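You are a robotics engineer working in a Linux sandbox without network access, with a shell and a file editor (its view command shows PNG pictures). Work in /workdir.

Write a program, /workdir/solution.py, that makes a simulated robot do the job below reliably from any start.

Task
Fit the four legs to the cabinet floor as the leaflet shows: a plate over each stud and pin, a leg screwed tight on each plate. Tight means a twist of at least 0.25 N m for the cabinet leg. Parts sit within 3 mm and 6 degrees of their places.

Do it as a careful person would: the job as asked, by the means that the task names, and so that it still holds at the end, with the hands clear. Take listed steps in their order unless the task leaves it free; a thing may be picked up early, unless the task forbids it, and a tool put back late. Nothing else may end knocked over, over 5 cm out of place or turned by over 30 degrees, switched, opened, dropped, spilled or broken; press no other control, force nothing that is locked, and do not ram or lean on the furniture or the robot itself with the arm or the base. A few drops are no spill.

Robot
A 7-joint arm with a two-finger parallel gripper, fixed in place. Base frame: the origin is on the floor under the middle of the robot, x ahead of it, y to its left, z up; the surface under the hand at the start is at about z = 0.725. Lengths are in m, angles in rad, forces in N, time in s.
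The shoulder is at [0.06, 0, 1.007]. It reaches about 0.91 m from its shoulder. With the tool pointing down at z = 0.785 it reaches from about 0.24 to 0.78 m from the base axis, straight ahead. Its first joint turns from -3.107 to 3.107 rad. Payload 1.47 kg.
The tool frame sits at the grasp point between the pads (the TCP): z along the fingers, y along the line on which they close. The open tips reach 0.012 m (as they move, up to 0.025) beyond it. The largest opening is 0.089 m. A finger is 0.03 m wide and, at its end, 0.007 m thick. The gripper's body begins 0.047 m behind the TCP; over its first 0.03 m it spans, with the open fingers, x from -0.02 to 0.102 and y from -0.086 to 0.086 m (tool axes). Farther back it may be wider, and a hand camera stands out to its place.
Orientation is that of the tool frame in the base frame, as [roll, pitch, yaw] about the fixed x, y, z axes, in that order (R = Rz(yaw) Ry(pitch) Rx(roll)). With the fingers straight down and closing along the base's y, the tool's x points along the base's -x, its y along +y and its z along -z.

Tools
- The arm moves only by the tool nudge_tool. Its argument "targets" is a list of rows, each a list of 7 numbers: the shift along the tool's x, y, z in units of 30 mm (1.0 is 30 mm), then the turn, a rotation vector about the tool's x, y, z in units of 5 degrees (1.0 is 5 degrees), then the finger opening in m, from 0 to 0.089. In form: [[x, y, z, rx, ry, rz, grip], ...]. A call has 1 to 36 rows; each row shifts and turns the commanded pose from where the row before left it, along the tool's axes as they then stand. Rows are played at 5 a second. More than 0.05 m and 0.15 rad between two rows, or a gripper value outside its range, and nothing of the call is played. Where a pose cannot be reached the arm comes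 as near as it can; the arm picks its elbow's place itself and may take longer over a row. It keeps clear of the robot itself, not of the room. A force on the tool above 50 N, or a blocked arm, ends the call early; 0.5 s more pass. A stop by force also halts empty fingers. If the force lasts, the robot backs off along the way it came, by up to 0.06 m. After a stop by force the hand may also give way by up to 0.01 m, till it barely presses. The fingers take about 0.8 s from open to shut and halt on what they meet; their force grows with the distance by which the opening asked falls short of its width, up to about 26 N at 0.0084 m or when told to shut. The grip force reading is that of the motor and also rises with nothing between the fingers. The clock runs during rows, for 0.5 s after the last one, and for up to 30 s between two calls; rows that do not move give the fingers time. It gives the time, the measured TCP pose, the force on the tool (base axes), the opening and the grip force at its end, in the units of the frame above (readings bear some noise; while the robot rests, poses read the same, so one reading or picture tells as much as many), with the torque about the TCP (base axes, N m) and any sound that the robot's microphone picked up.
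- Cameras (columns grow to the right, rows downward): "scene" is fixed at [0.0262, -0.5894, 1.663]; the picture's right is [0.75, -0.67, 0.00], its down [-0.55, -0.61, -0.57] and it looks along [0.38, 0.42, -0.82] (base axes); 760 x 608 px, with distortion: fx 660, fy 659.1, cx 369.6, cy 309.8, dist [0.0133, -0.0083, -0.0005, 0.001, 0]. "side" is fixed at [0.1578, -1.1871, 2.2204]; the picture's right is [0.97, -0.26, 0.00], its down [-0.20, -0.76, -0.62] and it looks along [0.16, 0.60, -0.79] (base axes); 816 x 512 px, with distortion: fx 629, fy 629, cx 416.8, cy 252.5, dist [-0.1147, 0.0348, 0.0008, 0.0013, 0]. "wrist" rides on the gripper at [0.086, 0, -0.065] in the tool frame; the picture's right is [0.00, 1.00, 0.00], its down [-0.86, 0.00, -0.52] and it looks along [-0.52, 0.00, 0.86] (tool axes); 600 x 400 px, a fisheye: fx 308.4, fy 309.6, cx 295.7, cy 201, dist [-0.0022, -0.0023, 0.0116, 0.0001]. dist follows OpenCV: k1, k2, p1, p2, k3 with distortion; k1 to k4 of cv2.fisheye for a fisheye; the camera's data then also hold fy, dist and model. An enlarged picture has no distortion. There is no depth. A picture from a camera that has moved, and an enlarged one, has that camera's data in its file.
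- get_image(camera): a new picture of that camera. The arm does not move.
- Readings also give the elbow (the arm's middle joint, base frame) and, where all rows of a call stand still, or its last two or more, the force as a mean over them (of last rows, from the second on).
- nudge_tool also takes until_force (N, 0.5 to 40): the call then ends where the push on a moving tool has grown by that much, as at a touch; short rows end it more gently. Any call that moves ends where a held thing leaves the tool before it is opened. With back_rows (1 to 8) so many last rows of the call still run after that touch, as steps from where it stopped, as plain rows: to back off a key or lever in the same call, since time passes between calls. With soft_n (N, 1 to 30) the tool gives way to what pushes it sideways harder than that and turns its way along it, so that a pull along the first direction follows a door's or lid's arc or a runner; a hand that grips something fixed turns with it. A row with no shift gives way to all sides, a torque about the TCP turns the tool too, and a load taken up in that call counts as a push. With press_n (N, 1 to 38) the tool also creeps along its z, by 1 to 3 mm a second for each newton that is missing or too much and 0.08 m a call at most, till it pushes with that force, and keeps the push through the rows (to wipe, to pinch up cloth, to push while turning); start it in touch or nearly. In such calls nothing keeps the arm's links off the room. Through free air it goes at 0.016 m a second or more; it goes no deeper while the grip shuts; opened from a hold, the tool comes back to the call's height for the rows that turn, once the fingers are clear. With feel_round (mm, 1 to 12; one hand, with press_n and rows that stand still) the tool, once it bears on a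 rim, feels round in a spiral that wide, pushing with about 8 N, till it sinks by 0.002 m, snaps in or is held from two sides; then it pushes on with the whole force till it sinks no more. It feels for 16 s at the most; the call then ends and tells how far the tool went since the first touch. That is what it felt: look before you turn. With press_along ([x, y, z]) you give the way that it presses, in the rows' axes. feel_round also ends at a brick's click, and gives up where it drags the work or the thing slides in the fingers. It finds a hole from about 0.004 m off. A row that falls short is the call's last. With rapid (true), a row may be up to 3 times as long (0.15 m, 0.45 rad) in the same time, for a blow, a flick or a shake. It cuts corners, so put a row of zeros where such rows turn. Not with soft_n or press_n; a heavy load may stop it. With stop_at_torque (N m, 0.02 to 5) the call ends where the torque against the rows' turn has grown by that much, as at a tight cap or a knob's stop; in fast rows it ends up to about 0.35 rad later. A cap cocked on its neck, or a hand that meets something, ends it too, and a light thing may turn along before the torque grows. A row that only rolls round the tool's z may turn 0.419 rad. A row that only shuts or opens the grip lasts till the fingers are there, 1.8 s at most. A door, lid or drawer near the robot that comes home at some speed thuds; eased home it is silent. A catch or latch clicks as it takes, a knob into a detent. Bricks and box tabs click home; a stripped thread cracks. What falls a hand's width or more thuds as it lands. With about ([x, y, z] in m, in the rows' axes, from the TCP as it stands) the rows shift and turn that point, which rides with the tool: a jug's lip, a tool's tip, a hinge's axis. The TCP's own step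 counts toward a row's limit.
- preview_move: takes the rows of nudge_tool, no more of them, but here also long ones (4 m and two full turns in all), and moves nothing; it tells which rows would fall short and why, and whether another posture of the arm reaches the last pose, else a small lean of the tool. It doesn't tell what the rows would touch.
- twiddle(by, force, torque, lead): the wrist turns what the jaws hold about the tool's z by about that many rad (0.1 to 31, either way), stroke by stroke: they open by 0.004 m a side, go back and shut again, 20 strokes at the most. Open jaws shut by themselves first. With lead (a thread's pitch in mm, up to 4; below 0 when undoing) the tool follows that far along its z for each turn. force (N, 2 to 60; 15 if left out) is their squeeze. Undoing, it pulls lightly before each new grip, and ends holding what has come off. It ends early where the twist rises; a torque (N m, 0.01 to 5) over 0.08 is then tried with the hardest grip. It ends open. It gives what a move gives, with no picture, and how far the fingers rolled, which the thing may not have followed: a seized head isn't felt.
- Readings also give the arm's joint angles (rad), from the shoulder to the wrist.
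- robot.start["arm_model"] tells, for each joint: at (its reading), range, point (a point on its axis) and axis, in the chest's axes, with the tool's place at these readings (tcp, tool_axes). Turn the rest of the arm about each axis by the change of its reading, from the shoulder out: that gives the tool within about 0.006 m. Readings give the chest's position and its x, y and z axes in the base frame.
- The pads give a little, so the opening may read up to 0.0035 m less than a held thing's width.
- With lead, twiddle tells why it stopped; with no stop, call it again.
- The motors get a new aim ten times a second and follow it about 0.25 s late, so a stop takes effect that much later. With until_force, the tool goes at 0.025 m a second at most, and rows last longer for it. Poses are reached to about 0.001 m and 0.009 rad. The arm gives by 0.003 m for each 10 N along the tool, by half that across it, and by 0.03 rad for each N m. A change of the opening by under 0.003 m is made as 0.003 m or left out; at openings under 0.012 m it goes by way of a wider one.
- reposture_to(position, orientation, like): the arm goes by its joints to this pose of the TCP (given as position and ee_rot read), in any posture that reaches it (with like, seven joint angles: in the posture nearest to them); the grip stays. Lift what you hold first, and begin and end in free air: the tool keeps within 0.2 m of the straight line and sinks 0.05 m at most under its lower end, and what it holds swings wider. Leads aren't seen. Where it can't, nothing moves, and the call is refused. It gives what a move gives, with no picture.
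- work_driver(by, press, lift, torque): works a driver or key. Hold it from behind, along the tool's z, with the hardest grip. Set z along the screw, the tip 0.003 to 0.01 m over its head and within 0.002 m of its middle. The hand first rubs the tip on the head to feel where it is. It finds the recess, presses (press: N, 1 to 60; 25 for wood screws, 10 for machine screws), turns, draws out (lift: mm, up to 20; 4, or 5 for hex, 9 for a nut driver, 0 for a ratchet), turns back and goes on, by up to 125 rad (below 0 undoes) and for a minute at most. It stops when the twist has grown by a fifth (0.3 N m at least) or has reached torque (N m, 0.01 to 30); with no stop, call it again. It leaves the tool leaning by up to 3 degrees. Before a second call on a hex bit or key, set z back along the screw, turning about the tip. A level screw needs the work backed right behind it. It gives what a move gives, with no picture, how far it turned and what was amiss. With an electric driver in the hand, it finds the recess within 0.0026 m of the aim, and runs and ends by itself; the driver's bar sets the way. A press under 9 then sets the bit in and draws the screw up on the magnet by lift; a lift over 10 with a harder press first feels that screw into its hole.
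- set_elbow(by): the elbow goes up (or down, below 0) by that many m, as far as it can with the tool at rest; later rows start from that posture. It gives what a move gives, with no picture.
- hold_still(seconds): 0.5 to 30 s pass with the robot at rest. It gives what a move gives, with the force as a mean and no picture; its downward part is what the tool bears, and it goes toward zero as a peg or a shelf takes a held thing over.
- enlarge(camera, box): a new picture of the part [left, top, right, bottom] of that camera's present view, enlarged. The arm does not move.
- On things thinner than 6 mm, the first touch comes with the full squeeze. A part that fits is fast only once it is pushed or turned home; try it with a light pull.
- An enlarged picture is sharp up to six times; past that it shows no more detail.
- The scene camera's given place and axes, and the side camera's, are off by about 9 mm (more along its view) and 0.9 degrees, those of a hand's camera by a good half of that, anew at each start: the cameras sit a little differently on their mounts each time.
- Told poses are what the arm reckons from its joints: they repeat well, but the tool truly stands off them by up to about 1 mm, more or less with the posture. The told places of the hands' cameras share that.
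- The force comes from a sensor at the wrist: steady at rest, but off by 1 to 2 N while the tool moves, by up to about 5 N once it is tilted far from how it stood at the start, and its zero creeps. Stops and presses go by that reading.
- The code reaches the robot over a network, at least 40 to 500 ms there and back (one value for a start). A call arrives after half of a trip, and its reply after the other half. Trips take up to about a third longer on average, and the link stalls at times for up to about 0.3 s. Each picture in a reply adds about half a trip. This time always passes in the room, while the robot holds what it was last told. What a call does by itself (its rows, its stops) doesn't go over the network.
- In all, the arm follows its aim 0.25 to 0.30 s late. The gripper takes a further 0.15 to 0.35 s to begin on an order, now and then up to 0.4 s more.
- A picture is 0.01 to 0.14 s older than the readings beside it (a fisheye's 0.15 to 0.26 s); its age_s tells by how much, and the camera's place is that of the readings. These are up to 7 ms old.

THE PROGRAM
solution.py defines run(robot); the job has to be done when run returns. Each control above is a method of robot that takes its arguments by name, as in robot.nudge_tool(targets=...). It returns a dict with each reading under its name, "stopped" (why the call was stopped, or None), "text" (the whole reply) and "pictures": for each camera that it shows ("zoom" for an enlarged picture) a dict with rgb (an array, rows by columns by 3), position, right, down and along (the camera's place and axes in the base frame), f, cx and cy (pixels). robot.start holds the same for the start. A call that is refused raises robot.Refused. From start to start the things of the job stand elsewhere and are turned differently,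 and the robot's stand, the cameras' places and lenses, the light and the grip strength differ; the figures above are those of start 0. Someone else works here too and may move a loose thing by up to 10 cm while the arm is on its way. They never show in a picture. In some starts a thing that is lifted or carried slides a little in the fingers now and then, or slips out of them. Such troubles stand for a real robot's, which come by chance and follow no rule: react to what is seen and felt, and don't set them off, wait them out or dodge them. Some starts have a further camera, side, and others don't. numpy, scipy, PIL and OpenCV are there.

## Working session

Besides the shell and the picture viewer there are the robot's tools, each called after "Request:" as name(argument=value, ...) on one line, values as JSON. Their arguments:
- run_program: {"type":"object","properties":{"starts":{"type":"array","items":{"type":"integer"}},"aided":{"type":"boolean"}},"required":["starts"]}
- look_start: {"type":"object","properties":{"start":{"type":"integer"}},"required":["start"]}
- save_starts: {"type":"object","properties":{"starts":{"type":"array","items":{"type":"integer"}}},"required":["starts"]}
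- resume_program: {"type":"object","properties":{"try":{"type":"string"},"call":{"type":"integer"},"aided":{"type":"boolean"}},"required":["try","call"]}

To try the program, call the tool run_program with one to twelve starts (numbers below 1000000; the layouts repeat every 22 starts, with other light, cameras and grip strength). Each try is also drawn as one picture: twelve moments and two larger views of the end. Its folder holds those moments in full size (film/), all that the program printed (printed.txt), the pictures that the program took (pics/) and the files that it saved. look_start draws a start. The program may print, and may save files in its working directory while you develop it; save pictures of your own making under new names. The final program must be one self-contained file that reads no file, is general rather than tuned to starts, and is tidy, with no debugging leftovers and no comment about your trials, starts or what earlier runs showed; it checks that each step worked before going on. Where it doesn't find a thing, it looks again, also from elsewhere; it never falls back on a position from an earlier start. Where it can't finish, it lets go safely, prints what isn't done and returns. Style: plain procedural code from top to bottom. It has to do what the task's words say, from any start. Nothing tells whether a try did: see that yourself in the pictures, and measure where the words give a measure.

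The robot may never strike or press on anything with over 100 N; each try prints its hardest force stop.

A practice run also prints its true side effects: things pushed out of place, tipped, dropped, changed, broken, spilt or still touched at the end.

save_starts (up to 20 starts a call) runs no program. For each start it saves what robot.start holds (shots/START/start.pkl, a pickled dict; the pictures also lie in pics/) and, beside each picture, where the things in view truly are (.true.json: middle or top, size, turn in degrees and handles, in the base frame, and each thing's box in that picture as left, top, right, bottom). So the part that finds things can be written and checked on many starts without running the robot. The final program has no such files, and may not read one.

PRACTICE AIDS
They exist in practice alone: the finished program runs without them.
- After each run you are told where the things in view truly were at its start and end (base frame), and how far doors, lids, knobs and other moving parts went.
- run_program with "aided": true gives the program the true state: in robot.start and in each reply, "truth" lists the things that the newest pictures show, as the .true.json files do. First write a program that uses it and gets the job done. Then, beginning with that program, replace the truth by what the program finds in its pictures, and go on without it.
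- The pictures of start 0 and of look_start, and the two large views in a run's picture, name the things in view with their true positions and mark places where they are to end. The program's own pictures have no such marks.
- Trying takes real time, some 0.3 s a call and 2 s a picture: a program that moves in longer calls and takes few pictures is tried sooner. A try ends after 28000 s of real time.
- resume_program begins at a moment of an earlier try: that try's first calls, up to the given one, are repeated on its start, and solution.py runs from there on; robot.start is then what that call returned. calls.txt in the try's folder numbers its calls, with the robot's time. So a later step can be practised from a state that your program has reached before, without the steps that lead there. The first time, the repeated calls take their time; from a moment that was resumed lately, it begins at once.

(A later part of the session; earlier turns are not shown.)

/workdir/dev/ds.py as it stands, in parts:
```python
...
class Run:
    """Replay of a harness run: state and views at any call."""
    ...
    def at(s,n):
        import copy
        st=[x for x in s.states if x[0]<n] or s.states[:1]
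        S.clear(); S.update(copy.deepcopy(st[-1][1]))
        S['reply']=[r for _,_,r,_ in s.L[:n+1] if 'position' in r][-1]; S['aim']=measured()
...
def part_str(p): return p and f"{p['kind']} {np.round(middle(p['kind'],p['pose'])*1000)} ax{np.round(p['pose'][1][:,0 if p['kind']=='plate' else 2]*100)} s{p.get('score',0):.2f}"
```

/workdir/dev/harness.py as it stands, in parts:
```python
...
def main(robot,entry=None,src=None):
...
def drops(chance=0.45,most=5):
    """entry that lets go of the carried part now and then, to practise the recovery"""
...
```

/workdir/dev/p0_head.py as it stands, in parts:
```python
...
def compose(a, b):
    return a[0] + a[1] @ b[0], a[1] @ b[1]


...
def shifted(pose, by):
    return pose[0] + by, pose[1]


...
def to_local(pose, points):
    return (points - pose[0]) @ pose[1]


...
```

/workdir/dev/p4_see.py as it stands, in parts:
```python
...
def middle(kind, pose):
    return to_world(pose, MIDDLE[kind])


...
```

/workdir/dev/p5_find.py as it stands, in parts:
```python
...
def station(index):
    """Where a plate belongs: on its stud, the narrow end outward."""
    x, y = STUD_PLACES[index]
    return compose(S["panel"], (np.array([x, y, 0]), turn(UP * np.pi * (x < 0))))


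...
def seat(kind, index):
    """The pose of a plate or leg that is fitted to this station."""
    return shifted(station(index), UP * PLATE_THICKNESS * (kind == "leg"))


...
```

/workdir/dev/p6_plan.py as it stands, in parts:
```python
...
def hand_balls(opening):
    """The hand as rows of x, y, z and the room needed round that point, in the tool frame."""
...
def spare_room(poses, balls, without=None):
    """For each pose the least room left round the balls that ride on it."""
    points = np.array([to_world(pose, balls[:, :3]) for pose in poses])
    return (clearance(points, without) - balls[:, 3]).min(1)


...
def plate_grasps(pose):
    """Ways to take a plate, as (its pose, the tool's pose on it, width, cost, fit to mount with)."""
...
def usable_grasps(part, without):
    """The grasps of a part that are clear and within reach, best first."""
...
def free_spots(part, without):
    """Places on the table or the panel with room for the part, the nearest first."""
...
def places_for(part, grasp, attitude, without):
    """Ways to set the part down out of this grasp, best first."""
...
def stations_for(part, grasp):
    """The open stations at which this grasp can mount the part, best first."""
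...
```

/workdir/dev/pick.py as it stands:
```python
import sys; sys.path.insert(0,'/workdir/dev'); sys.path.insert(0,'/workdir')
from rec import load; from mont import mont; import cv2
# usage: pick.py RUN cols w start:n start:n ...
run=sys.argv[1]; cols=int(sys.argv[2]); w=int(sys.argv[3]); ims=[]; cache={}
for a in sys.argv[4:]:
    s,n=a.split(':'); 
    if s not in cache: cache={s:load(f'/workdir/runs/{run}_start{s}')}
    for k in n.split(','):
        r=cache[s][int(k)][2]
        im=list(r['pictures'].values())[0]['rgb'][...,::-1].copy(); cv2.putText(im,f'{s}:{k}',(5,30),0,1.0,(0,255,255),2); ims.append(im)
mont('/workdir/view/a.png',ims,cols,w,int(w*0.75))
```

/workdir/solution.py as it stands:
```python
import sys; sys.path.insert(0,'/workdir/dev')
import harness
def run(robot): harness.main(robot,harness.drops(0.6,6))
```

```bash
cd /workdir && cat > dev/undef.py <<'EOF'
import ast,builtins,glob,sys,symtable
src=open(sys.argv[1]).read() if len(sys.argv)>1 else ''.join(open(f).read() for f in sorted(glob.glob('/workdir/dev/p[0-9]_*.py')))
top=symtable.symtable(src,'x','exec'); G={s.get_name() for s in top.get_symbols() if s.is_assigned() or s.is_imported() or s.is_namespace()}
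used=set()
def walk(t):
    for s in t.get_symbols():
        n=s.get_name()
        if t is top:
            if s.is_referenced(): used.add(n)
        elif s.is_global():
            used.add(n)
            if n not in G and not hasattr(builtins,n): print('undefined',n,'in',t.get_name())
        elif s.is_local() and n in G and t.get_type()=='function': print('shadows',n,'in',t.get_name())
        if t is not top and t.get_type()=='function' and s.is_local() and not s.is_referenced() and n not in('_','.0'):
            if not any(n in [x.get_name() for x in c.get_symbols()] for c in t.get_children()): print('unused local',n,'in',t.get_name())
    for c in t.get_children(): walk(c)
walk(top); print('unused globals',G-used)
for i,l in enumerate(src.split('\n'),1):
    if len(l)>120: print('long',i,len(l),l[:60])
EOF
python dev/undef.py; cat dev/p[0-9]_*.py > solution.py; wc solution.py
```

```text
shadows swing in postures
shadows middle in close_up
unused local x in lathe
unused local tip in finger_solids
unused local pad in finger_solids
unused local sections in finger_solids
shadows run in along_loop
unused local pose in solids_of
unused local pixels in fit
unused local points in misfit
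unused local kind in matches
unused local area in standing_guesses
unused local images in standing_guesses
unused local spot in fit_any_way
unused local yaw in fit_any_way
unused local leans in fit_any_way
unused local without in clearance
unused local opening in hand_balls
shadows centre in plate_grasps
unused local extra in usable_grasps
unused local opening in usable_grasps
unused local tools in usable_grasps
unused local cramp in usable_grasps
unused local up in usable_grasps
shadows rise in within_reach
unused local good in within_reach
unused local effort in within_reach
unused local attitude in places_for
unused local here in places_for
unused local spins in stations_for
unused local balls in stations_for
unused local kind in open_stations
shadows swing in survey_views
unused local kind in look_closer
unused globals {'run'}
long 811 122                       ((0, 0.0225), (0, 0.01), (0.02, 0.018)
long 916 127     holds = [(FOOT_GRIP - PAD_DEPTH, 90, 0.05, 0)] + [(0.089
long 1037 122             suited = [grasp for grasp in grasps if (resting(
long 1406 123     options = within_reach([dict(tool=(foot, turn(UP * spin)
 1517  8420 67826 solution.py
```

Request:
run_program(starts=[35,36])

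```text
start 35: the program ran to its end; ended at 1338 s after 452 calls; force stops 0; side effects: none; picture: runs/012_start35/film.png
truly, at the start (base frame, m): cabinet floor panel middle [0.497, 0.088, 0.747], turned 94.0 degrees; leg plate middle [0.586, 0.405, 0.731], turned -61.0 degrees; leg plate middle [0.436, 0.569, 0.731], turned -23.0 degrees; leg plate middle [0.339, -0.242, 0.731], turned 12.0 degrees; leg plate middle [0.52, -0.252, 0.731], turned 25.0 degrees; cabinet leg middle [0.619, 0.603, 0.749], turned 146.0 degrees; cabinet leg middle [0.393, -0.405, 0.749], turned 131.0 degrees; cabinet leg middle [0.692, -0.303, 0.749], turned -117.0 degrees; cabinet leg middle [0.368, 0.466, 0.749], turned -16.0 degrees; leaflet middle [0.776, 0.021, 0.858], turned -95.0 degrees
truly, at the end (base frame, m): cabinet floor panel middle [0.496, 0.087, 0.747], turned 94.0 degrees; leg plate middle [0.554, 0.297, 0.749], turned 94.0 degrees; leg plate middle [0.411, 0.288, 0.749], turned 94.0 degrees; leg plate middle [0.439, -0.123, 0.749], turned -86.0 degrees; leg plate middle [0.582, -0.113, 0.749], turned -86.0 degrees; cabinet leg middle [0.555, 0.282, 0.805], turned 94.0 degrees; cabinet leg middle [0.438, -0.107, 0.805], turned 163.0 degrees; cabinet leg middle [0.581, -0.097, 0.805], turned -23.0 degrees; cabinet leg middle [0.412, 0.272, 0.805], turned 1.0 degrees; leaflet middle [0.776, 0.021, 0.858], turned -95.0 degrees
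A plate is fitted at corner 2.
A plate is fitted at corner 3.
A plate is fitted at corner 4.
Trouble: a plate slipped out of the fingers.
A plate is fitted at corner 1.
A leg is fitted at corner 1.
Trouble: a leg slipped out of the fingers.
A leg is fitted at corner 3.
Trouble: a leg isn't where it was.
A leg is fitted at corner 4.
A leg is fitted at corner 2.
All four legs are fitted and tight.

start 36: the program ran to its end; ended at 1078 s after 305 calls; force stops 0; side effects: none; picture: runs/012_start36/film.png
truly, at the start (base frame, m): cabinet floor panel middle [0.472, 0.034, 0.747], turned -97.0 degrees; leg plate middle [0.535, 0.533, 0.731], turned -97.0 degrees; leg plate middle [0.654, 0.36, 0.731], turned 6.0 degrees; leg plate middle [0.367, -0.3, 0.731], turned 169.0 degrees; leg plate middle [0.599, -0.315, 0.731], turned -148.0 degrees; cabinet leg middle [0.388, 0.369, 0.749], turned 1.0 degrees; cabinet leg middle [0.474, -0.454, 0.749], turned 85.0 degrees; cabinet leg middle [0.736, -0.383, 0.749], turned 141.0 degrees; cabinet leg middle [0.427, 0.471, 0.749], turned -66.0 degrees
truly, at the end (base frame, m): cabinet floor panel middle [0.471, 0.033, 0.747], turned -97.0 degrees; leg plate middle [0.427, 0.246, 0.749], turned 83.0 degrees; leg plate middle [0.569, 0.228, 0.749], turned 82.0 degrees; leg plate middle [0.517, -0.18, 0.749], turned -97.0 degrees; leg plate middle [0.374, -0.162, 0.749], turned -97.0 degrees; cabinet leg middle [0.424, 0.231, 0.805], turned -19.0 degrees; cabinet leg middle [0.519, -0.164, 0.805], turned -119.0 degrees; cabinet leg middle [0.376, -0.146, 0.805], turned 63.0 degrees; cabinet leg middle [0.567, 0.213, 0.805], turned -112.0 degrees; leaflet middle [0.749, 0.076, 0.858],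 turned -91.0 degrees
Trouble: the fingers missed the plate.
A plate is fitted at corner 3.
A plate is fitted at corner 2.
A plate is fitted at corner 4.
A plate is fitted at corner 1.
A leg is fitted at corner 1.
A leg is fitted at corner 2.
A leg is fitted at corner 3.
A leg is fitted at corner 4.
All four legs are fitted and tight.
```

```bash
cd /workdir && cp solution.py dev/fallback_012.py && cat > solution.py <<'EOF'
import sys; sys.path.insert(0,'/workdir/dev')
import harness
def run(robot): harness.main(robot,harness.drops(0.6,6))
EOF
cp solution.py dev/stub_drops.py
```

```text
(no output)
```

Request:
run_program(starts=[13,14,16,17], aided=true)

```text
start 13: the program ran to its end; ended at 1465 s after 450 calls; force stops 0; side effects: none; picture: runs/013_start13/film.png
truly, at the start (base frame, m): cabinet floor panel middle [0.497, 0.088, 0.747], turned 94.0 degrees; leg plate middle [0.586, 0.405, 0.731], turned -61.0 degrees; leg plate middle [0.436, 0.569, 0.731], turned -23.0 degrees; leg plate middle [0.339, -0.242, 0.731], turned 12.0 degrees; leg plate middle [0.52, -0.252, 0.731], turned 25.0 degrees; cabinet leg middle [0.619, 0.603, 0.749], turned 146.0 degrees; cabinet leg middle [0.393, -0.405, 0.749], turned 131.0 degrees; cabinet leg middle [0.692, -0.303, 0.749], turned -117.0 degrees; cabinet leg middle [0.368, 0.466, 0.749], turned -16.0 degrees; leaflet middle [0.776, 0.021, 0.858], turned -95.0 degrees
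truly, at the end (base frame, m): cabinet floor panel middle [0.496, 0.088, 0.747], turned 94.0 degrees; leg plate middle [0.554, 0.298, 0.749], turned 94.0 degrees; leg plate middle [0.41, 0.288, 0.749], turned 94.0 degrees; leg plate middle [0.439, -0.123, 0.749], turned -86.0 degrees; leg plate middle [0.582, -0.112, 0.749], turned -86.0 degrees; cabinet leg middle [0.555, 0.282, 0.805], turned 124.0 degrees; cabinet leg middle [0.437, -0.107, 0.805], turned 157.0 degrees; cabinet leg middle [0.581, -0.097, 0.805], turned -109.0 degrees; cabinet leg middle [0.411, 0.272, 0.805], turned -21.0 degrees; leaflet middle [0.776, 0.021, 0.858], turned -95.0 degrees
[53] Trouble: practice drop of a plate.
[91] Trouble: practice drop of a plate.
[158] Trouble: practice drop of a plate.
[386] Trouble: practice drop of a leg.
[450] All four legs are fitted and tight.

start 14: the program ran to its end; ended at 1475 s after 615 calls; force stops 0; side effects: none; picture: runs/013_start14/film.png
truly, at the start (base frame, m): cabinet floor panel middle [0.472, 0.034, 0.747], turned -97.0 degrees; leg plate middle [0.535, 0.533, 0.731], turned -97.0 degrees; leg plate middle [0.654, 0.36, 0.731], turned 6.0 degrees; leg plate middle [0.367, -0.3, 0.731], turned 169.0 degrees; leg plate middle [0.599, -0.315, 0.731], turned -148.0 degrees; cabinet leg middle [0.388, 0.369, 0.749], turned 1.0 degrees; cabinet leg middle [0.474, -0.454, 0.749], turned 85.0 degrees; cabinet leg middle [0.736, -0.383, 0.749], turned 141.0 degrees; cabinet leg middle [0.427, 0.471, 0.749], turned -66.0 degrees
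truly, at the end (base frame, m): cabinet floor panel middle [0.472, 0.034, 0.747], turned -97.0 degrees; leg plate middle [0.393, 0.262, 0.749], turned 62.0 degrees; leg plate middle [0.569, 0.229, 0.749], turned 83.0 degrees; leg plate middle [0.375, -0.161, 0.749], turned -97.0 degrees; leg plate middle [0.518, -0.179, 0.749], turned -96.0 degrees; cabinet leg middle [0.426, 0.0, 0.766], turned -22.0 degrees; cabinet leg middle [0.474, -0.454, 0.749], turned 85.0 degrees; cabinet leg middle [0.736, -0.383, 0.749], turned 141.0 degrees; cabinet leg middle [0.524, 0.021, 0.766], turned -7.0 degrees
[87] Trouble: practice drop of a plate.
[169] Trouble: practice drop of a plate.
[224] Trouble: practice drop of a plate.
[252] Trouble: no plate can be seen and taken.
[263] Trouble: no plate can be seen and taken.
[298] Trouble: no plate can be seen and taken.
[348] Trouble: no plate can be seen and taken.
[383] Trouble: no plate can be seen and taken.
[419] Trouble: no plate can be seen and taken.
[453] Trouble: no plate can be seen and taken.
[487] Trouble: no plate can be seen and taken.
[533] Trouble: no plate can be seen and taken.
[568] Trouble: no plate can be seen and taken.
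[613] Trouble: no plate can be seen and taken.
[615] Not done: corner 1 has no plate; corner 1 has no leg; corner 2 has no leg; corner 3 has no leg; corner 4 has no leg.

start 16: the program ran to its end; ended at 1505 s after 510 calls; force stops 0; side effects: none; picture: runs/013_start16/film.png
truly, at the start (base frame, m): cabinet floor panel middle [0.48, -0.09, 0.747], turned -90.0 degrees; leg plate middle [0.752, 0.222, 0.731], turned -45.0 degrees; leg plate middle [0.355, 0.241, 0.731], turned -165.0 degrees; leg plate middle [0.301, -0.457, 0.731], turned 105.0 degrees; leg plate middle [0.514, -0.402, 0.731], turned 131.0 degrees; cabinet leg middle [0.515, 0.2, 0.749], turned 164.0 degrees; cabinet leg middle [0.424, -0.575, 0.749], turned 40.0 degrees; cabinet leg middle [0.576, -0.572, 0.749], turned -72.0 degrees; cabinet leg middle [0.7, 0.362, 0.749], turned 107.0 degrees; leaflet middle [0.785, -0.097, 0.858], turned -82.0 degrees
truly, at the end (base frame, m): cabinet floor panel middle [0.479, -0.09, 0.747], turned -90.0 degrees; leg plate middle [0.551, 0.116, 0.749], turned 90.0 degrees; leg plate middle [0.407, 0.115, 0.749], turned 90.0 degrees; leg plate middle [0.408, -0.295, 0.749], turned -90.0 degrees; leg plate middle [0.552, -0.296, 0.749], turned -90.0 degrees; cabinet leg middle [0.551, 0.1, 0.805], turned -28.0 degrees; cabinet leg middle [0.408, -0.28, 0.805], turned -32.0 degrees; cabinet leg middle [0.552, -0.28, 0.805], turned -144.0 degrees; cabinet leg middle [0.407, 0.1, 0.805], turned 140.0 degrees; leaflet middle [0.785, -0.097, 0.858], turned -82.0 degrees
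[58] Trouble: practice drop of a plate.
[85] Trouble: practice drop of a plate.
[133] Trouble: practice drop of a plate.
[190] Trouble: the fingers met something.
[339] Trouble: practice drop of a leg.
[379] Trouble: practice drop of a leg.
[417] Trouble: practice drop of a leg.
[510] All four legs are fitted and tight.

start 17: the program ran to its end; ended at 1725 s after 541 calls; force stops 0; side effects: none; picture: runs/013_start17/film.png
truly, at the start (base frame, m): cabinet floor panel middle [0.548, 0.025, 0.747], turned -86.0 degrees; leg plate middle [0.55, 0.322, 0.731], turned -169.0 degrees; leg plate middle [0.416, 0.333, 0.731], turned 162.0 degrees; leg plate middle [0.868, -0.146, 0.731], turned 2.0 degrees; leg plate middle [0.528, -0.436, 0.731], turned 39.0 degrees; cabinet leg middle [0.46, 0.503, 0.749], turned -42.0 degrees; cabinet leg middle [0.758, -0.418, 0.749], turned -143.0 degrees; cabinet leg middle [0.641, -0.286, 0.749], turned -29.0 degrees; cabinet leg middle [0.596, 0.471, 0.749], turned -30.0 degrees
truly, at the end (base frame, m): cabinet floor panel middle [0.548, 0.023, 0.747], turned -86.0 degrees; leg plate middle [0.607, 0.233, 0.749], turned 93.0 degrees; leg plate middle [0.463, 0.224, 0.749], turned 94.0 degrees; leg plate middle [0.632, -0.177, 0.749], turned -85.0 degrees; leg plate middle [0.489, -0.186, 0.749], turned -86.0 degrees; cabinet leg middle [0.464, 0.209, 0.805], turned -65.0 degrees; cabinet leg middle [0.488, -0.171, 0.805], turned -78.0 degrees; cabinet leg middle [0.632, -0.162, 0.805], turned 136.0 degrees; cabinet leg middle [0.608, 0.218, 0.805], turned -111.0 degrees
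[32] Trouble: practice drop of a plate.
[74] Trouble: practice drop of a plate.
[101] Trouble: practice drop of a plate.
[256] Trouble: practice drop of a leg.
[293] Trouble: practice drop of a leg.
[336] Trouble: practice drop of a leg.
[541] All four legs are fitted and tight.
```

```bash
cd /workdir && grep -n "^\[\|^      " runs/013_start14/notes.txt | sed -n '/\[224/,/\[348/p' | cut -c1-200 | head -60; ls runs/013_start14 runs/013_start14/film
```

```text
325:[224 631s] PRINT Trouble: practice drop of a plate.
326:[224 631s] > get_clear
340:[237 658s] survey panel [470.4  30.6 743. ] rv[-0.   0.  82.7] leaflet [652.5  77.5 725. ] rv[ 0.   0.  -1.7]
341:      leg [387.5 364.5 748.8] ax[-99.9  -1.4   3.6] s0.72
342:      plate [392.4 257.7 749. ] ax[47.4 88.1 -0. ] s0.69
343:      leg [ 470.3 -455.3  748.8] ax[ -9.6 -99.5   3.6] s0.57
344:      leg [ 731.1 -384.7  748.8] ax[ 77.3 -63.4   3.6] s0.55
345:      leg [425.6 466.8 748.8] ax[-40.   91.6   3.6] s0.55 cpu6.3
346:[237 666s] next_move leg [387.5 364.5 748.8] ax[-99.9  -1.4   3.6] s0.72 -> lying  [442.4  47.8 765. ] costs 1.4 2.0 w0.035 o0.059 z[ -3.6  -0.1 -99.9] cpu7.7
347:[237 666s] > take
351:[240 682s] look_at_part leg [388.5 368.2 748.8] ax[-99.9  -1.5   3.6] s0.66 found 0.75 cpu0.1
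354:[242 686s] feel_to left -0.0 xy [ 0.1 -0. ] F[-0.3, 0.2, 0.4] cpu0.0
356:[243 687s] feel_to left -0.1 xy [ 0.9 -0.2] F[-0.4, 0.2, 0.4] cpu0.0
359:[245 690s] > set_down
362:[247 695s] look_in_hand True [39.7 -0.9 11.4] x[ -0.1  -1.1 100. ] z[-100.     0.2   -0.1] found 0.81 cpu0.1
365:[249 702s] feel_to left -0.1 xy [ 0.2 -0.1] F[-0.4, 0.1, -0.4] cpu0.0
367:[250 707s] feel_to left 8.4 xy [-0.3 -0.4] F[-0.3, 0.7, 0.6] cpu0.0
370:[252 721s] PRINT Trouble: no plate can be seen and taken.
371:[252 721s] > get_clear
383:[263 749s] survey panel [472.3  30.3 743. ] rv[-0.   0.  82.4] leaflet [652.5  77.5 725. ] rv[ 0.   0.  -1.7]
384:      plate [392.9 258.  749. ] ax[45.9 88.8 -0. ] s0.65
385:      leg [ 470.6 -456.4  748.8] ax[ -9.9 -99.4   3.6] s0.58
386:      leg [ 731.4 -385.7  748.8] ax[ 77.2 -63.5   3.6] s0.55
387:      leg [424.2  -5.3 766.8] ax[-50.  -86.5   3.6] s0.53
388:      leg [426.2 467.4 748.8] ax[-40.1  91.5   3.6] s0.52 cpu6.3
389:[263 756s] PRINT Trouble: no plate can be seen and taken.
390:[263 756s] > get_clear
408:[280 809s] look_closer plate [393.5 260.1 749. ] ax[47.4 88.1 -0. ] s0.46 z[  0.   0. 100.] cpu1.5
415:[286 820s] look_closer leg [425.3  -1.8 766.8] ax[-49.6 -86.8   3.6] s0.44 z[-49.6 -86.8   3.6] cpu1.6
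420:[290 829s] look_closer leg [ 472.8 -454.8  748.8] ax[ -9.1 -99.5   3.6] s0.47 z[ -9.1 -99.5   3.6] cpu1.6
425:[294 842s] look_closer leg [426.3 469.7 748.8] ax[-39.8  91.7   3.6] s0.57 z[-39.8  91.7   3.6] cpu1.9
430:[298 854s] look_closer leg [ 731.8 -386.   748.8] ax[ 77.2 -63.5   3.6] s0.51 z[ 77.2 -63.5   3.6] cpu2.7
431:[298 854s] survey panel [471.3  30.6 743. ] rv[-0.   0.  82.6] leaflet [652.5  77.5 725. ] rv[ 0.   0.  -1.7]
432:      plate [393.5 260.1 749. ] ax[47.4 88.1 -0. ] s0.46
433:      leg [425.3  -1.8 766.8] ax[-49.6 -86.8   3.6] s0.44
434:      leg [ 472.8 -454.8  748.8] ax[ -9.1 -99.5   3.6] s0.47
435:      leg [426.3 469.7 748.8] ax[-39.8  91.7   3.6] s0.57
436:      leg [ 731.8 -386.   748.8] ax[ 77.2 -63.5   3.6] s0.51 cpu16.3
437:[298 862s] PRINT Trouble: no plate can be seen and taken.
438:[298 862s] > get_clear
455:[314 907s] look_closer plate [393.5 260.2 749. ] ax[47.2 88.1 -0. ] s0.59 z[  0.   0. 100.] cpu1.7
461:[319 918s] look_closer leg [425.2  -2.2 766.8] ax[-49.5 -86.8   3.6] s0.46 z[-49.5 -86.8   3.6] cpu1.7
466:[323 927s] look_closer leg [ 472.5 -456.   747.3] ax[-10.5 -99.2   6.7] s0.40 z[-10.5 -99.2   6.7] cpu1.5
471:[327 938s] look_closer leg [425.6 470.6 748.8] ax[-39.4  91.8   3.6] s0.43 z[-39.4  91.8   3.6] cpu2.1
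477:[332 951s] look_closer leg [ 734.6 -384.   748.8] ax[ 77.1 -63.6   3.6] s0.62 z[ 77.1 -63.6   3.6] cpu2.0
478:[332 951s] survey panel [470.8  30.3 743. ] rv[-0.   0.  82.6] leaflet [652.5  77.5 725. ] rv[ 0.   0.  -1.7]
479:      plate [393.5 260.2 749. ] ax[47.2 88.1 -0. ] s0.59
480:      leg [425.2  -2.2 766.8] ax[-49.5 -86.8   3.6] s0.46
481:      leg [ 472.5 -456.   747.3] ax[-10.5 -99.2   6.7] s0.40
482:      leg [425.6 470.6 748.8] ax[-39.4  91.8   3.6] s0.43
483:      leg [ 734.6 -384.   748.8] ax[ 77.1 -63.6   3.6] s0.62 cpu17.0
484:[332 960s] next_move leg [425.6 470.6 748.8] ax[-39.4  91.8   3.6] s0.43 -> lying  [515.6 -29.4 765. ] costs 1.3 3.9 w0.05 o0.074 z[ 22.6 -52.6 -82. ] cpu8.2
485:[332 960s] > take
490:[336 974s] look_at_part leg [427.3 470.6 748.8] ax[-39.8  91.7   3.6] s0.79 found 0.86 cpu0.1
493:[338 977s] feel_to left -0.4 xy [-0.8  0.1] F[-0.5, -0.1, 0.1] cpu0.0
495:[339 978s] feel_to left 0.2 xy [-0.1  0.2] F[-0.8, 0.0, 0.0] cpu0.0
498:[341 982s] > set_down
501:[343 987s] look_in_hand True [71.1 -0.3 65. ] x[-61.4  -1.   78.9] z[-78.9  -0.6 -61.4] found 0.87 cpu0.1
504:[345 992s] feel_to left 0.1 xy [-0.5  1. ] F[-0.8, 0.2, -0.6] cpu0.0
506:[346 995s] feel_to left 9.3 xy [-0.4  0.3] F[-1.0, 0.2, 0.6] cpu0.0
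runs/013_start14:
calls.txt
film
film.png
log.pkl
notes.txt
pics
printed.txt
program.py
solution.py
states.pkl

runs/013_start14/film:
00_0s.png
01_61s.png
02_101s.png
03_152s.png
04_224s.png
05_322s.png
06_521s.png
07_721s.png
08_946s.png
09_1110s.png
10_1306s.png
11_1475s.png
```

```bash
cd /workdir && grep -n "^\[\|^      " runs/013_start16/notes.txt | sed -n '/\[133/,/\[215/p' | cut -c1-200 | head -70
```

```text
210:[133 354s] PRINT Trouble: practice drop of a plate.
211:[133 354s] > get_clear
230:[151 405s] look_closer plate [ 397.1 -358.6  744. ] ax[ -8.7 -94.  -33.1] s0.70 z[-13.1 -31.9  93.9] cpu1.6
231:[151 405s] survey panel [484.6 -89.8 743. ] rv[-0. -0. 90.] leaflet [ 695.  -112.5  725. ] rv[0.  0.  6.9]
232:      leg [ 577.1 -575.6  748.8] ax[-30.6  95.1   3.6] s0.73
233:      leg [ 424.4 -577.3  748.8] ax[-77.3 -63.4   3.6] s0.73
234:      leg [704.3 362.  748.8] ax[ 28.2 -95.9   3.6] s0.72
235:      plate [755.  221.3 731. ] ax[ 69.9 -71.5   0. ] s0.67
236:      leg [518.2 201.1 748.8] ax[ 95.5 -29.5   3.6] s0.62
237:      plate [ 397.1 -358.6  744. ] ax[ -8.7 -94.  -33.1] s0.70 cpu8.9
238:[151 405s] next_move plate [ 397.1 -358.6  744. ] ax[ -8.7 -94.  -33.1] s0.70 -> station 3 [ 412.5 -279.7  743. ] costs 0.5 0.6 w0.054 o0.078 z[ 13.1  31.9 -93.9] cpu0.2
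239:[151 405s] > take
242:[153 411s] look_at_part plate [ 396.  -357.2  744. ] ax[ -9.  -93.9 -33.1] s0.71 found 0.77 cpu0.1
245:[155 415s] feel_to left 0.7 xy [0.8 0.1] F[0.8, -1.0, 0.0] cpu0.0
247:[156 416s] feel_to left 0.5 xy [-0.1  0.3] F[0.8, -1.8, -0.3] cpu0.0
250:[158 421s] > mount
253:[160 425s] see_seat [ 407.7 -281.5  743. ] rv[ -0.   -0.  -90.3] {'plate': np.float64(0.77), 'station': np.float64(0.67), 'stud': np.float64(0.78)} cpu0.1
256:[162 427s] look_in_hand True [-1.9  0.2 22.9] x[-100.     0.2    2. ] z[  -2.     1.6 -100. ] found 0.80 cpu0.1
260:[165 430s] centre_over part off [-0.4  0.2 32.9] lag [ 0.2 -0.1 -0.2] cpu0.0
262:[166 441s] feel_to left 4.4 xy [ 0.4 -0.4] F[0.1, -0.5, 0.1] cpu0.0
267:[170 446s] see_fitted [ 0.4 -0.3 -0.3] ang 0.010 0.78 cpu0.1
268:[170 446s] PRINT A plate is fitted at corner 4.
269:[170 446s] next_move plate [755.  221.3 731. ] ax[ 69.9 -71.5   0. ] s0.67 -> lying  [665.  205.8 725. ] costs 0.8 0.8 w0.054 o0.078 z[ 23.9 -24.5 -94. ] cpu0.6
270:[170 446s] > take
273:[172 455s] look_at_part plate [754.8 221.9 731. ] ax[ 70.  -71.4  -0. ] s0.84 found 0.86 cpu0.1
276:[174 459s] feel_to left -0.4 xy [ 0.3 -0.1] F[0.9, 0.3, -0.1] cpu0.0
278:[175 460s] feel_to left -0.5 xy [-0. -0.] F[0.5, 0.2, -0.5] cpu0.0
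281:[177 464s] > set_down
285:[180 472s] look_in_hand True [-9.2  0.2 26.7] x[93.8  2.3 34.6] z[ 34.6  -0.5 -93.8] found 0.79 cpu0.1
288:[182 479s] feel_to left -0.2 xy [ 0.5 -0.6] F[0.0, -1.3, 0.1] cpu0.0
290:[183 483s] feel_to left 7.8 xy [0.7 0.7] F[0.2, -1.7, 0.7] cpu0.0
293:[185 488s] next_move plate [665.  221.3 731. ] ax[  0. 100.   0.] s1.00 -> station 1 [551.9  98.4 743. ] costs 0.3 1.1 w0.054 o0.078 z[   0.    0. -100.] cpu0.2
294:[185 488s] > take
298:[188 497s] look_at_part plate [665.9 221.4 731. ] ax[  0.3 100.   -0. ] s0.72 found 0.81 cpu0.1
301:[190 503s] feel_to left 22.6 xy [ 0.8 -0.3] F[0.0, -0.5, 0.1] cpu0.0
302:[190 503s] PRINT Trouble: the fingers met something.
303:[190 503s] > get_clear
315:[201 531s] survey panel [482.8 -87.5 743. ] rv[-0.   0.  89.6] leaflet [ 695.  -112.5  725. ] rv[0.  0.  6.9]
316:      leg [586.5 182.1 748.8] ax[ 92.4 -38.2   3.6] s0.69
317:      leg [703.6 363.3 748.8] ax[ 28.4 -95.8   3.6] s0.68
318:      plate [668.4 224.6 731. ] ax[ -0.9 100.    0. ] s0.65
319:      leg [ 577.3 -574.5  748.8] ax[-31.1  95.    3.6] s0.59
320:      leg [ 424.8 -577.   748.8] ax[-76.7 -64.    3.6] s0.47 cpu7.8
321:[201 532s] next_move plate [668.4 224.6 731. ] ax[ -0.9 100.    0. ] s0.65 -> station 1 [556.2 102.  743. ] costs 0.5 1.0 w0.054 o0.078 z[   0.    0. -100.] cpu0.2
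322:[201 532s] > take
325:[203 545s] look_at_part plate [665.1 222.6 731. ] ax[ -0.2 100.   -0. ] s0.74 found 0.82 cpu0.1
328:[205 548s] feel_to left 0.8 xy [0.6 0.1] F[0.3, 0.0, 0.6] cpu0.0
330:[206 549s] feel_to left 0.6 xy [0.5 0.4] F[0.5, -0.2, 0.5] cpu0.0
333:[208 554s] > mount
336:[210 561s] see_seat [552.5 100.2 743. ] rv[-0.   0.  89.4] {'plate': np.float64(0.82), 'station': np.float64(0.7), 'stud': np.float64(0.64)} cpu0.2
339:[212 564s] look_in_hand True [ 0.3  0.3 25.2] x[-98.5  17.1   0.7] z[  -0.7   -0.1 -100. ] found 0.85 cpu0.1
342:[214 568s] centre_over part off [ 0.2  0.1 33.3] lag [-0.1 -0.1 -0.1] cpu0.0
344:[215 581s] feel_to left 4.4 xy [-0.3 -0.2] F[-0.5, -0.3, 1.0] cpu0.0
```

```bash
cd /workdir && grep -n "enlarge" runs/013_start14/calls.txt | sed -n '18,40p'; python dev/pick.py 013 2 600 14:277,280
```

```text
132:132 258.0 s enlarge
134:134 259.4 s enlarge
142:142 273.2 s enlarge
152:152 292.6 s enlarge
206:206 413.9 s enlarge
208:208 417.5 s enlarge
210:210 421.2 s enlarge
213:213 426.9 s enlarge
247:247 503.2 s enlarge
277:277 577.2 s enlarge
280:280 583.6 s enlarge
283:283 590.0 s enlarge
286:286 595.7 s enlarge
288:288 602.6 s enlarge
290:290 605.4 s enlarge
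292:292 614.6 s enlarge
294:294 617.7 s enlarge
296:296 627.5 s enlarge
298:298 630.9 s enlarge
311:311 672.0 s enlarge
314:314 678.5 s enlarge
316:316 684.5 s enlarge
319:319 690.5 s enlarge
```

View /workdir/view/a.png

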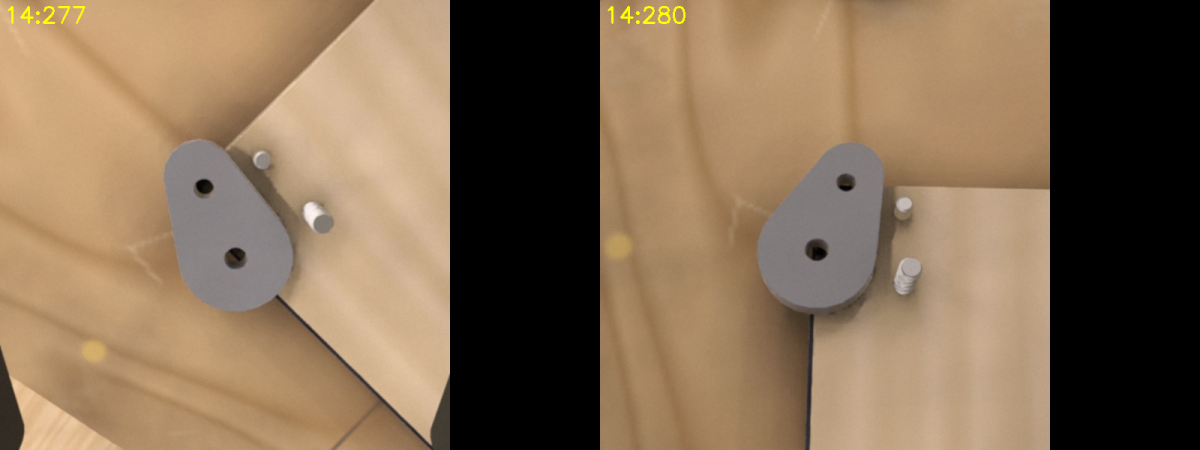

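```bash
cd /workdir/dev && export OMP_NUM_THREADS=1 OPENBLAS_NUM_THREADS=1 && cat > t_g.py <<'EOF'
from ds import *
R=Run('013_start14'); R.at(333)
p=[x for x in S['loose'] if x['kind']=='plate'][0]; print(part_str(p), station(0)[0], to_local(p['pose'],station(0)[0]))
opts=list(plate_grasps(p['pose']))
for o in opts:
    tool=compose(*o[:2]); op=min(o[2]+0.008,WIDE_OPEN)
    r0=spare_room([tool],hand_balls(o[2]),p)[0]
    r=min(spare_room([shifted(tool,UP*u)],hand_balls(op),p)[0] for u in (0,.02,.05,HOVER))
    if r>-0.004: print(round(o[3],2),o[2],tool[1][:,2].round(2),tool[1][:,1].round(2),round(r0*1000,1),round(r*1000,1))
print(len(usable_grasps(p,p)))
EOF
python t_g.py
```

```text
plate [394. 260. 749.] ax[47. 88. -0.] s0.59 [0.424 0.228 0.743] [ 0.0015 -0.0421 -0.    ]
0.83 0.054 [-0.41 -0.53 -0.74] [-0.79  0.62 -0.  ] -6.1 -3.9
1.13 0.054 [-0.41 -0.53 -0.74] [ 0.79 -0.62  0.  ] -6.1 -3.9
0.5 0.054 [-0.11 -0.32 -0.94] [-0.95  0.31  0.  ] -5.8 -3.8
0.8 0.054 [-0.11 -0.32 -0.94] [ 0.95 -0.31 -0.  ] -5.8 -3.8
0.98 0.054 [-0.25 -0.75 -0.62] [-0.95  0.31  0.  ] -5.2 -3.2
0.7 0.054 [-0.25 -0.23 -0.94] [-0.67  0.75 -0.  ] -5.0 -1.7
1.0 0.054 [-0.25 -0.23 -0.94] [ 0.67 -0.75  0.  ] -5.0 -1.7
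0.88 0.054 [-0.39 -0.35 -0.85] [-0.67  0.75 -0.  ] -5.6 -1.6
1.18 0.054 [-0.39 -0.35 -0.85] [ 0.67 -0.75  0.  ] -5.6 -1.6
1.03 0.054 [-0.5  -0.45 -0.74] [-0.67  0.75 -0.  ] -5.3 -1.4
1.33 0.054 [-0.5  -0.45 -0.74] [ 0.67 -0.75  0.  ] -5.3 -1.4
1.18 0.054 [-0.59 -0.53 -0.62] [-0.67  0.75 -0.  ] -6.0 -1.9
0.6 0.054 [-0. -0. -1.] [-0.53  0.85 -0.  ] 0.1 -0.0
2.2 0.054 [-0. -0. -1.] [-0.53  0.85 -0.  ] 0.1 -0.0
0.9 0.054 [-0.29 -0.18 -0.94] [-0.53  0.85 -0.  ] -0.6 -1.9
1.2 0.054 [-0.29 -0.18 -0.94] [ 0.53 -0.85  0.  ] -0.6 -1.9
1.08 0.054 [-0.45 -0.28 -0.85] [-0.53  0.85 -0.  ] -1.1 -3.3
1.38 0.054 [-0.45 -0.28 -0.85] [ 0.53 -0.85  0.  ] -1.1 -3.3
1.23 0.054 [-0.57 -0.35 -0.74] [-0.53  0.85 -0.  ] -1.4 -3.9
1.53 0.054 [-0.57 -0.35 -0.74] [ 0.53 -0.85  0.  ] -1.4 -3.9
0.6 0.054 [-0. -0. -1.] [-1.   -0.03  0.  ] -2.6 -2.7
2.2 0.054 [-0. -0. -1.] [-1.   -0.03  0.  ] -2.2 -2.7
1.38 0.054 [ 0.02 -0.79 -0.62] [-1.   -0.03  0.  ] -2.4 -1.4
0.7 0.054 [ 0.05  0.34 -0.94] [ 0.99 -0.14 -0.  ] -7.0 -3.0
1.0 0.054 [ 0.05  0.34 -0.94] [-0.99  0.14  0.  ] -7.0 -3.0
0.88 0.054 [ 0.08  0.52 -0.85] [ 0.99 -0.14 -0.  ] -6.9 -3.1
1.18 0.054 [ 0.08  0.52 -0.85] [-0.99  0.14  0.  ] -6.9 -3.1
1.03 0.054 [ 0.1   0.66 -0.74] [ 0.99 -0.14 -0.  ] -6.5 -3.1
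1.18 0.054 [ 0.11  0.78 -0.62] [ 0.99 -0.14 -0.  ] -7.0 -3.0
0.6 0.054 [-0. -0. -1.] [ 0.53 -0.85  0.  ] 0.1 -0.0
2.2 0.054 [-0. -0. -1.] [ 0.53 -0.85  0.  ] 0.1 -0.0
1.38 0.054 [ 0.67  0.42 -0.62] [ 0.53 -0.85  0.  ] -2.4 -1.4
0.6 0.054 [-0. -0. -1.] [ 1.    0.03 -0.  ] -2.6 -2.7
2.2 0.054 [-0. -0. -1.] [ 1.    0.03 -0.  ] -2.2 -2.7
0.9 0.054 [-0.01  0.34 -0.94] [ 1.    0.03 -0.  ] -3.4 -2.1
1.2 0.054 [-0.01  0.34 -0.94] [-1.   -0.03  0.  ] -3.4 -2.1
1.08 0.054 [-0.02  0.53 -0.85] [ 1.    0.03 -0.  ] -3.7 -3.2
1.38 0.054 [-0.02  0.53 -0.85] [-1.   -0.03  0.  ] -3.7 -3.2
1.23 0.054 [-0.02  0.67 -0.74] [ 1.    0.03 -0.  ] -3.9 -3.3
1.38 0.054 [-0.02  0.79 -0.62] [ 1.    0.03 -0.  ] -4.1 -3.1
1.5 0.085 [-0. -0. -1.] [-0.47 -0.88  0.  ] 1.0 2.5
3.1 0.085 [-0. -0. -1.] [-0.47 -0.88  0.  ] 5.0 6.5
1.8 0.085 [ 0.3  -0.16 -0.94] [-0.47 -0.88  0.  ] 6.2 7.7
2.1 0.085 [ 0.3  -0.16 -0.94] [ 0.47  0.88 -0.  ] 6.2 7.7
1.98 0.085 [ 0.47 -0.25 -0.85] [-0.47 -0.88  0.  ] 6.1 8.0
2.28 0.085 [ 0.47 -0.25 -0.85] [ 0.47  0.88 -0.  ] 6.1 8.0
2.13 0.085 [ 0.59 -0.32 -0.74] [-0.47 -0.88  0.  ] 6.1 7.9
2.43 0.085 [ 0.59 -0.32 -0.74] [ 0.47  0.88 -0.  ] 2.7 2.7
2.28 0.085 [ 0.69 -0.37 -0.62] [-0.47 -0.88  0.  ] 5.4 7.5
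1.5 0.085 [-0. -0. -1.] [ 0.47  0.88 -0.  ] 1.0 2.5
3.1 0.085 [-0. -0. -1.] [ 0.47  0.88 -0.  ] 5.0 6.5
1.8 0.085 [-0.3   0.16 -0.94] [ 0.47  0.88 -0.  ] 1.0 2.4
2.1 0.085 [-0.3   0.16 -0.94] [-0.47 -0.88  0.  ] 1.0 2.4
1.98 0.085 [-0.47  0.25 -0.85] [ 0.47  0.88 -0.  ] 2.4 3.3
2.28 0.085 [-0.47  0.25 -0.85] [-0.47 -0.88  0.  ] 2.4 3.2
2.13 0.085 [-0.59  0.32 -0.74] [ 0.47  0.88 -0.  ] 4.8 5.1
2.28 0.085 [-0.69  0.37 -0.62] [ 0.47  0.88 -0.  ] 5.3 5.5
17
```

```bash
cd /workdir/dev && export OMP_NUM_THREADS=1 OPENBLAS_NUM_THREADS=1 && cat > t_g.py <<'EOF'
from ds import *
R=Run('013_start14'); R.at(333)
p=[x for x in S['loose'] if x['kind']=='plate'][0]; print(part_str(p),S['fitted'],S['failures'])
G=usable_grasps(p,p)
print(free_spots(p,p)[:8])
for g in G[:3]:
    pl=places_for(p,g,'lying',p); print(g['cost'],g['width'],g['tool'][1][:,2],len(pl))
    for q in pl[:3]+pl[3:40:6]:
        np_=dict(p,pose=q['pose']); gs=[x for x in usable_grasps(np_,p) if x['mounts']]
        print('  ',middle('plate',q['pose']),len(gs),[len(stations_for(np_,x)) for x in gs[:3]])
np_=dict(p,pose=q['pose']); g=gs[0]
pose=seat('plate',0); tool=compose(pose,g['hold'])
print(spare_room([tool],hand_balls(0.074),np_), spare_room([tool],hand_balls(0.074),p))
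EOF
python t_g.py
```

```text
plate [394. 260. 749.] ax[47. 88. -0.] s0.59 [('plate', 3), ('plate', 1), ('plate', 2)] 5
[[0.3935 0.3502 0.77  ]
 [0.4235 0.3502 0.77  ]
 [0.4535 0.3502 0.77  ]
 [0.3935 0.3802 0.77  ]
 [0.4835 0.3502 0.77  ]
 [0.5135 0.3202 0.77  ]
 [0.5135 0.3502 0.77  ]
 [0.4835 0.3802 0.77  ]]
2.817779693683234 0.085 [ 0.4671 -0.2503 -0.848 ] 104
   [0.5135 0.3502 0.731 ] 6 [0, 0, 0]
   [0.4535 0.3502 0.731 ] 6 [0, 0, 0]
   [0.3935 0.3502 0.731 ] 6 [0, 0, 0]
   [0.4535 0.3502 0.731 ] 6 [0, 0, 0]
   [0.4835 0.3502 0.731 ] 6 [0, 0, 0]
   [0.5435 0.1102 0.749 ] 6 [0, 0, 0]
   [0.4835 0.3502 0.731 ] 6 [0, 0, 0]
   [0.5135 0.0202 0.749 ] 4 [0, 0, 0]
   [0.4835 0.3502 0.731 ] 6 [0, 0, 0]
   [0.6035 0.3202 0.731 ] 6 [0, 0, 0]
2.944028986002155 0.085 [-0.3015  0.1616 -0.9397] 117
   [0.4535 0.3502 0.731 ] 6 [0, 0, 0]
   [0.4835 0.3502 0.731 ] 6 [0, 0, 0]
   [0.4535 0.3502 0.731 ] 6 [0, 0, 0]
   [0.3935 0.3502 0.731 ] 6 [0, 0, 0]
   [0.6035 0.3202 0.731 ] 6 [0, 0, 0]
   [0.4835 0.3502 0.731 ] 6 [0, 0, 0]
   [0.5135 0.3202 0.731 ] 0 []
   [0.3935 0.3802 0.731 ] 6 [0, 0, 0]
   [0.6035 0.3202 0.731 ] 2 [0, 0]
   [0.4535 0.3502 0.731 ] 6 [0, 0, 0]
3.375213422365205 0.085 [ 0.3015 -0.1616 -0.9397] 118
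   [0.4535 0.3502 0.731 ] 6 [0, 0, 0]
   [0.5135 0.3502 0.731 ] 6 [0, 0, 0]
   [0.4535 0.3502 0.731 ] 6 [0, 0, 0]
   [0.3935 0.3502 0.731 ] 6 [0, 0, 0]
   [0.5135 0.3202 0.731 ] 6 [0, 0, 0]
   [0.4835 0.3502 0.731 ] 6 [0, 0, 0]
   [0.4535 0.3502 0.731 ] 6 [0, 0, 0]
   [0.4535 0.3502 0.731 ] 6 [0, 0, 0]
   [0.6035 0.3202 0.731 ] 6 [0, 0, 0]
   [0.4535 0.3502 0.731 ] 6 [0, 0, 0]
[-0.0065] [0.0055]
```

```bash
cd /workdir && grep -h "twiddle" runs/013_start17/notes.txt | cut -c1-330 | head -12; grep -h -i -o "sound[^|]*" runs/01[03]*/notes.txt | sort | uniq -c | sort -rn | head; cat dev/rec.py
```

```text
  #417 twiddle by=31,force=25,torque=0.4,lead=1.5 t=1037.8 p=[0.6072, 0.2194, 0.8528] F=[0.4, -0.5, 0.8] o=0.0732 q=[0.7, 0.5, -0.3, 1.7, 0.2, 1.0, 2.7]  ['fingers rolled: 17.453', 'strokes: 7'] (88s)
  #418 twiddle by=31,force=25,torque=0.4,lead=1.5 t=1089.7 p=[0.6071, 0.2194, 0.8522] F=[0.4, -0.9, 0.6] o=0.0732 q=[0.3, 0.5, 0.1, 1.7, -0.0, 1.0, 0.6] the twist at the wrist rose to the torque asked for ['fingers rolled: 7.854', 'strokes: 5'] (66s)
  #419 twiddle by=31,force=25,torque=0.4,lead=1.5 t=1103.1 p=[0.6076, 0.2192, 0.8524] F=[0.3, -0.8, 0.7] o=0.0732 q=[0.3, 0.5, 0.1, 1.7, -0.0, 1.0, 0.6] the twist at the wrist rose to the torque asked for ['fingers rolled: 0.0', 'strokes: 2'] (20s)
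  #441 twiddle by=31,force=25,torque=0.4,lead=1.5 t=1209.2 p=[0.6315, -0.1608, 0.8525] F=[0.4, -0.2, 0.8] o=0.0732 q=[0.3, 0.6, -0.7, 1.6, 0.5, 1.0, 3.0]  ['fingers rolled: 18.5', 'strokes: 7'] (100s)
  #442 twiddle by=31,force=25,torque=0.4,lead=1.5 t=1260.9 p=[0.6317, -0.1609, 0.852] F=[0.4, -0.6, 0.4] o=0.0732 q=[-0.2, 0.5, -0.1, 1.6, 0.1, 1.0, -0.1] the twist at the wrist rose to the torque asked for ['fingers rolled: 6.842', 'strokes: 5'] (84s)
  #443 twiddle by=31,force=25,torque=0.4,lead=1.5 t=1274.4 p=[0.6322, -0.1611, 0.8521] F=[0.5, -0.5, 0.4] o=0.0723 q=[-0.2, 0.5, -0.1, 1.6, 0.1, 1.0, -0.1] the twist at the wrist rose to the torque asked for ['fingers rolled: 0.0', 'strokes: 2'] (25s)
  #495 twiddle by=31,force=25,torque=0.4,lead=1.5 t=1449.6 p=[0.4875, -0.1699, 0.8514] F=[0.7, 0.1, 0.5] o=0.0735 q=[-0.0, 0.1, -0.4, 2.2, 0.1, 0.8, 2.6]  ['fingers rolled: 17.279', 'strokes: 7'] (109s)
  #496 twiddle by=31,force=25,torque=0.4,lead=1.5 t=1499.5 p=[0.4873, -0.1699, 0.851] F=[0.6, -0.3, 0.4] o=0.0729 q=[-0.2, 0.1, -0.2, 2.2, 0.1, 0.8, 0.3] the twist at the wrist rose to the torque asked for ['fingers rolled: 7.662', 'strokes: 5'] (78s)
  #497 twiddle by=31,force=25,torque=0.4,lead=1.5 t=1513.0 p=[0.4872, -0.1698, 0.8512] F=[0.4, -0.1, 0.7] o=0.0732 q=[-0.2, 0.1, -0.2, 2.2, 0.1, 0.8, 0.4] the twist at the wrist rose to the torque asked for ['fingers rolled: 0.0', 'strokes: 2'] (24s)
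  #534 twiddle by=31,force=25,torque=0.4,lead=1.5 t=1654.7 p=[0.4639, 0.2089, 0.8541] F=[0.6, -0.2, 1.0] o=0.0732 q=[0.4, 0.1, 0.1, 2.3, -0.0, 0.8, 2.6]  ['fingers rolled: 17.104', 'strokes: 6'] (117s)
  #535 twiddle by=31,force=25,torque=0.4,lead=1.5 t=1704.8 p=[0.4649, 0.2087, 0.854] F=[0.8, -0.4, 0.5] o=0.0729 q=[0.3, 0.1, 0.2, 2.3, -0.0, 0.8, 0.4] the twist at the wrist rose to the torque asked for ['fingers rolled: 8.098', 'strokes: 5'] (88s)
  #536 twiddle by=31,force=25,torque=0.4,lead=1.5 t=1718.5 p=[0.4644, 0.2088, 0.8539] F=[0.6, -0.3, 0.8] o=0.0735 q=[0.3, 0.1, 0.2, 2.3, -0.0, 0.8, 0.5] the twist at the wrist rose to the torque asked for ['fingers rolled: 0.0', 'strokes: 2'] (26s)
import pickle, time, numpy as np, cv2
class Rec:
    """Development wrapper: logs every call and keeps the replies."""
    def __init__(s, robot, log):
        s._r=robot; s.start=robot.start; s.Refused=robot.Refused; s.n=0; s.log=log
        s.f=open('log.pkl','wb'); s.tag=''; s.dump('start',{},robot.start)
    def dump(s,name,kw,r):
        r=dict(r,pictures={k:dict(p,rgb=cv2.imencode('.jpg',np.ascontiguousarray(p['rgb']),[1,97,cv2.IMWRITE_JPEG_SAMPLING_FACTOR,cv2.IMWRITE_JPEG_SAMPLING_FACTOR_444])[1]) for k,p in r['pictures'].items()})
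        pickle.dump((name,kw,r,s.tag),s.f); s.f.flush()
    def __getattr__(s,name):
        fn=getattr(s._r,name)
        def call(**kw):
            t=time.time(); s.n+=1
            try: r=fn(**kw)
            except s.Refused as e:
                print(f'  #{s.n} {name} REFUSED {e}',file=s.log); raise
            s.dump(name,kw,r)
            k={a:(b if a!='targets' else len(b)) for a,b in kw.items() if a not in('like','position','orientation','camera')}
            std=('time_s','position','ee_rot','wrist_force','wrist_torque','opening','grip_force','joint angles','elbow','joints allow','chest','stopped','mean force')
            extra=[l[:150] for l in r['text'].split('\n') if not l.startswith(std)]
            k=','.join(f'{a[:6]}={b}' for a,b in k.items())
            if 'position' in r:
                print(f"  #{s.n} {name[:7]} {k} t={r['time_s']} p={r['position']} F={r['wrist_force']} o={r['opening']} q={np.round(r['joint angles'],1).tolist()} {(r['stopped'] or '')[:90]} {extra or ''} ({time.time()-t:.0f}s)",file=s.log)
            else: print(f"  #{s.n} {name} {k} ({time.time()-t:.0f}s)",file=s.log)
            return r
        return call
def load(d):
    out=[]
    with open(d+'/log.pkl','rb') as f:
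        while True:
            try: out.append(pickle.load(f))
            except (EOFError,pickle.UnpicklingError): return out
            for p in out[-1][2]['pictures'].values():
                if p['rgb'].ndim<3: p['rgb']=cv2.imdecode(p['rgb'],1)
```

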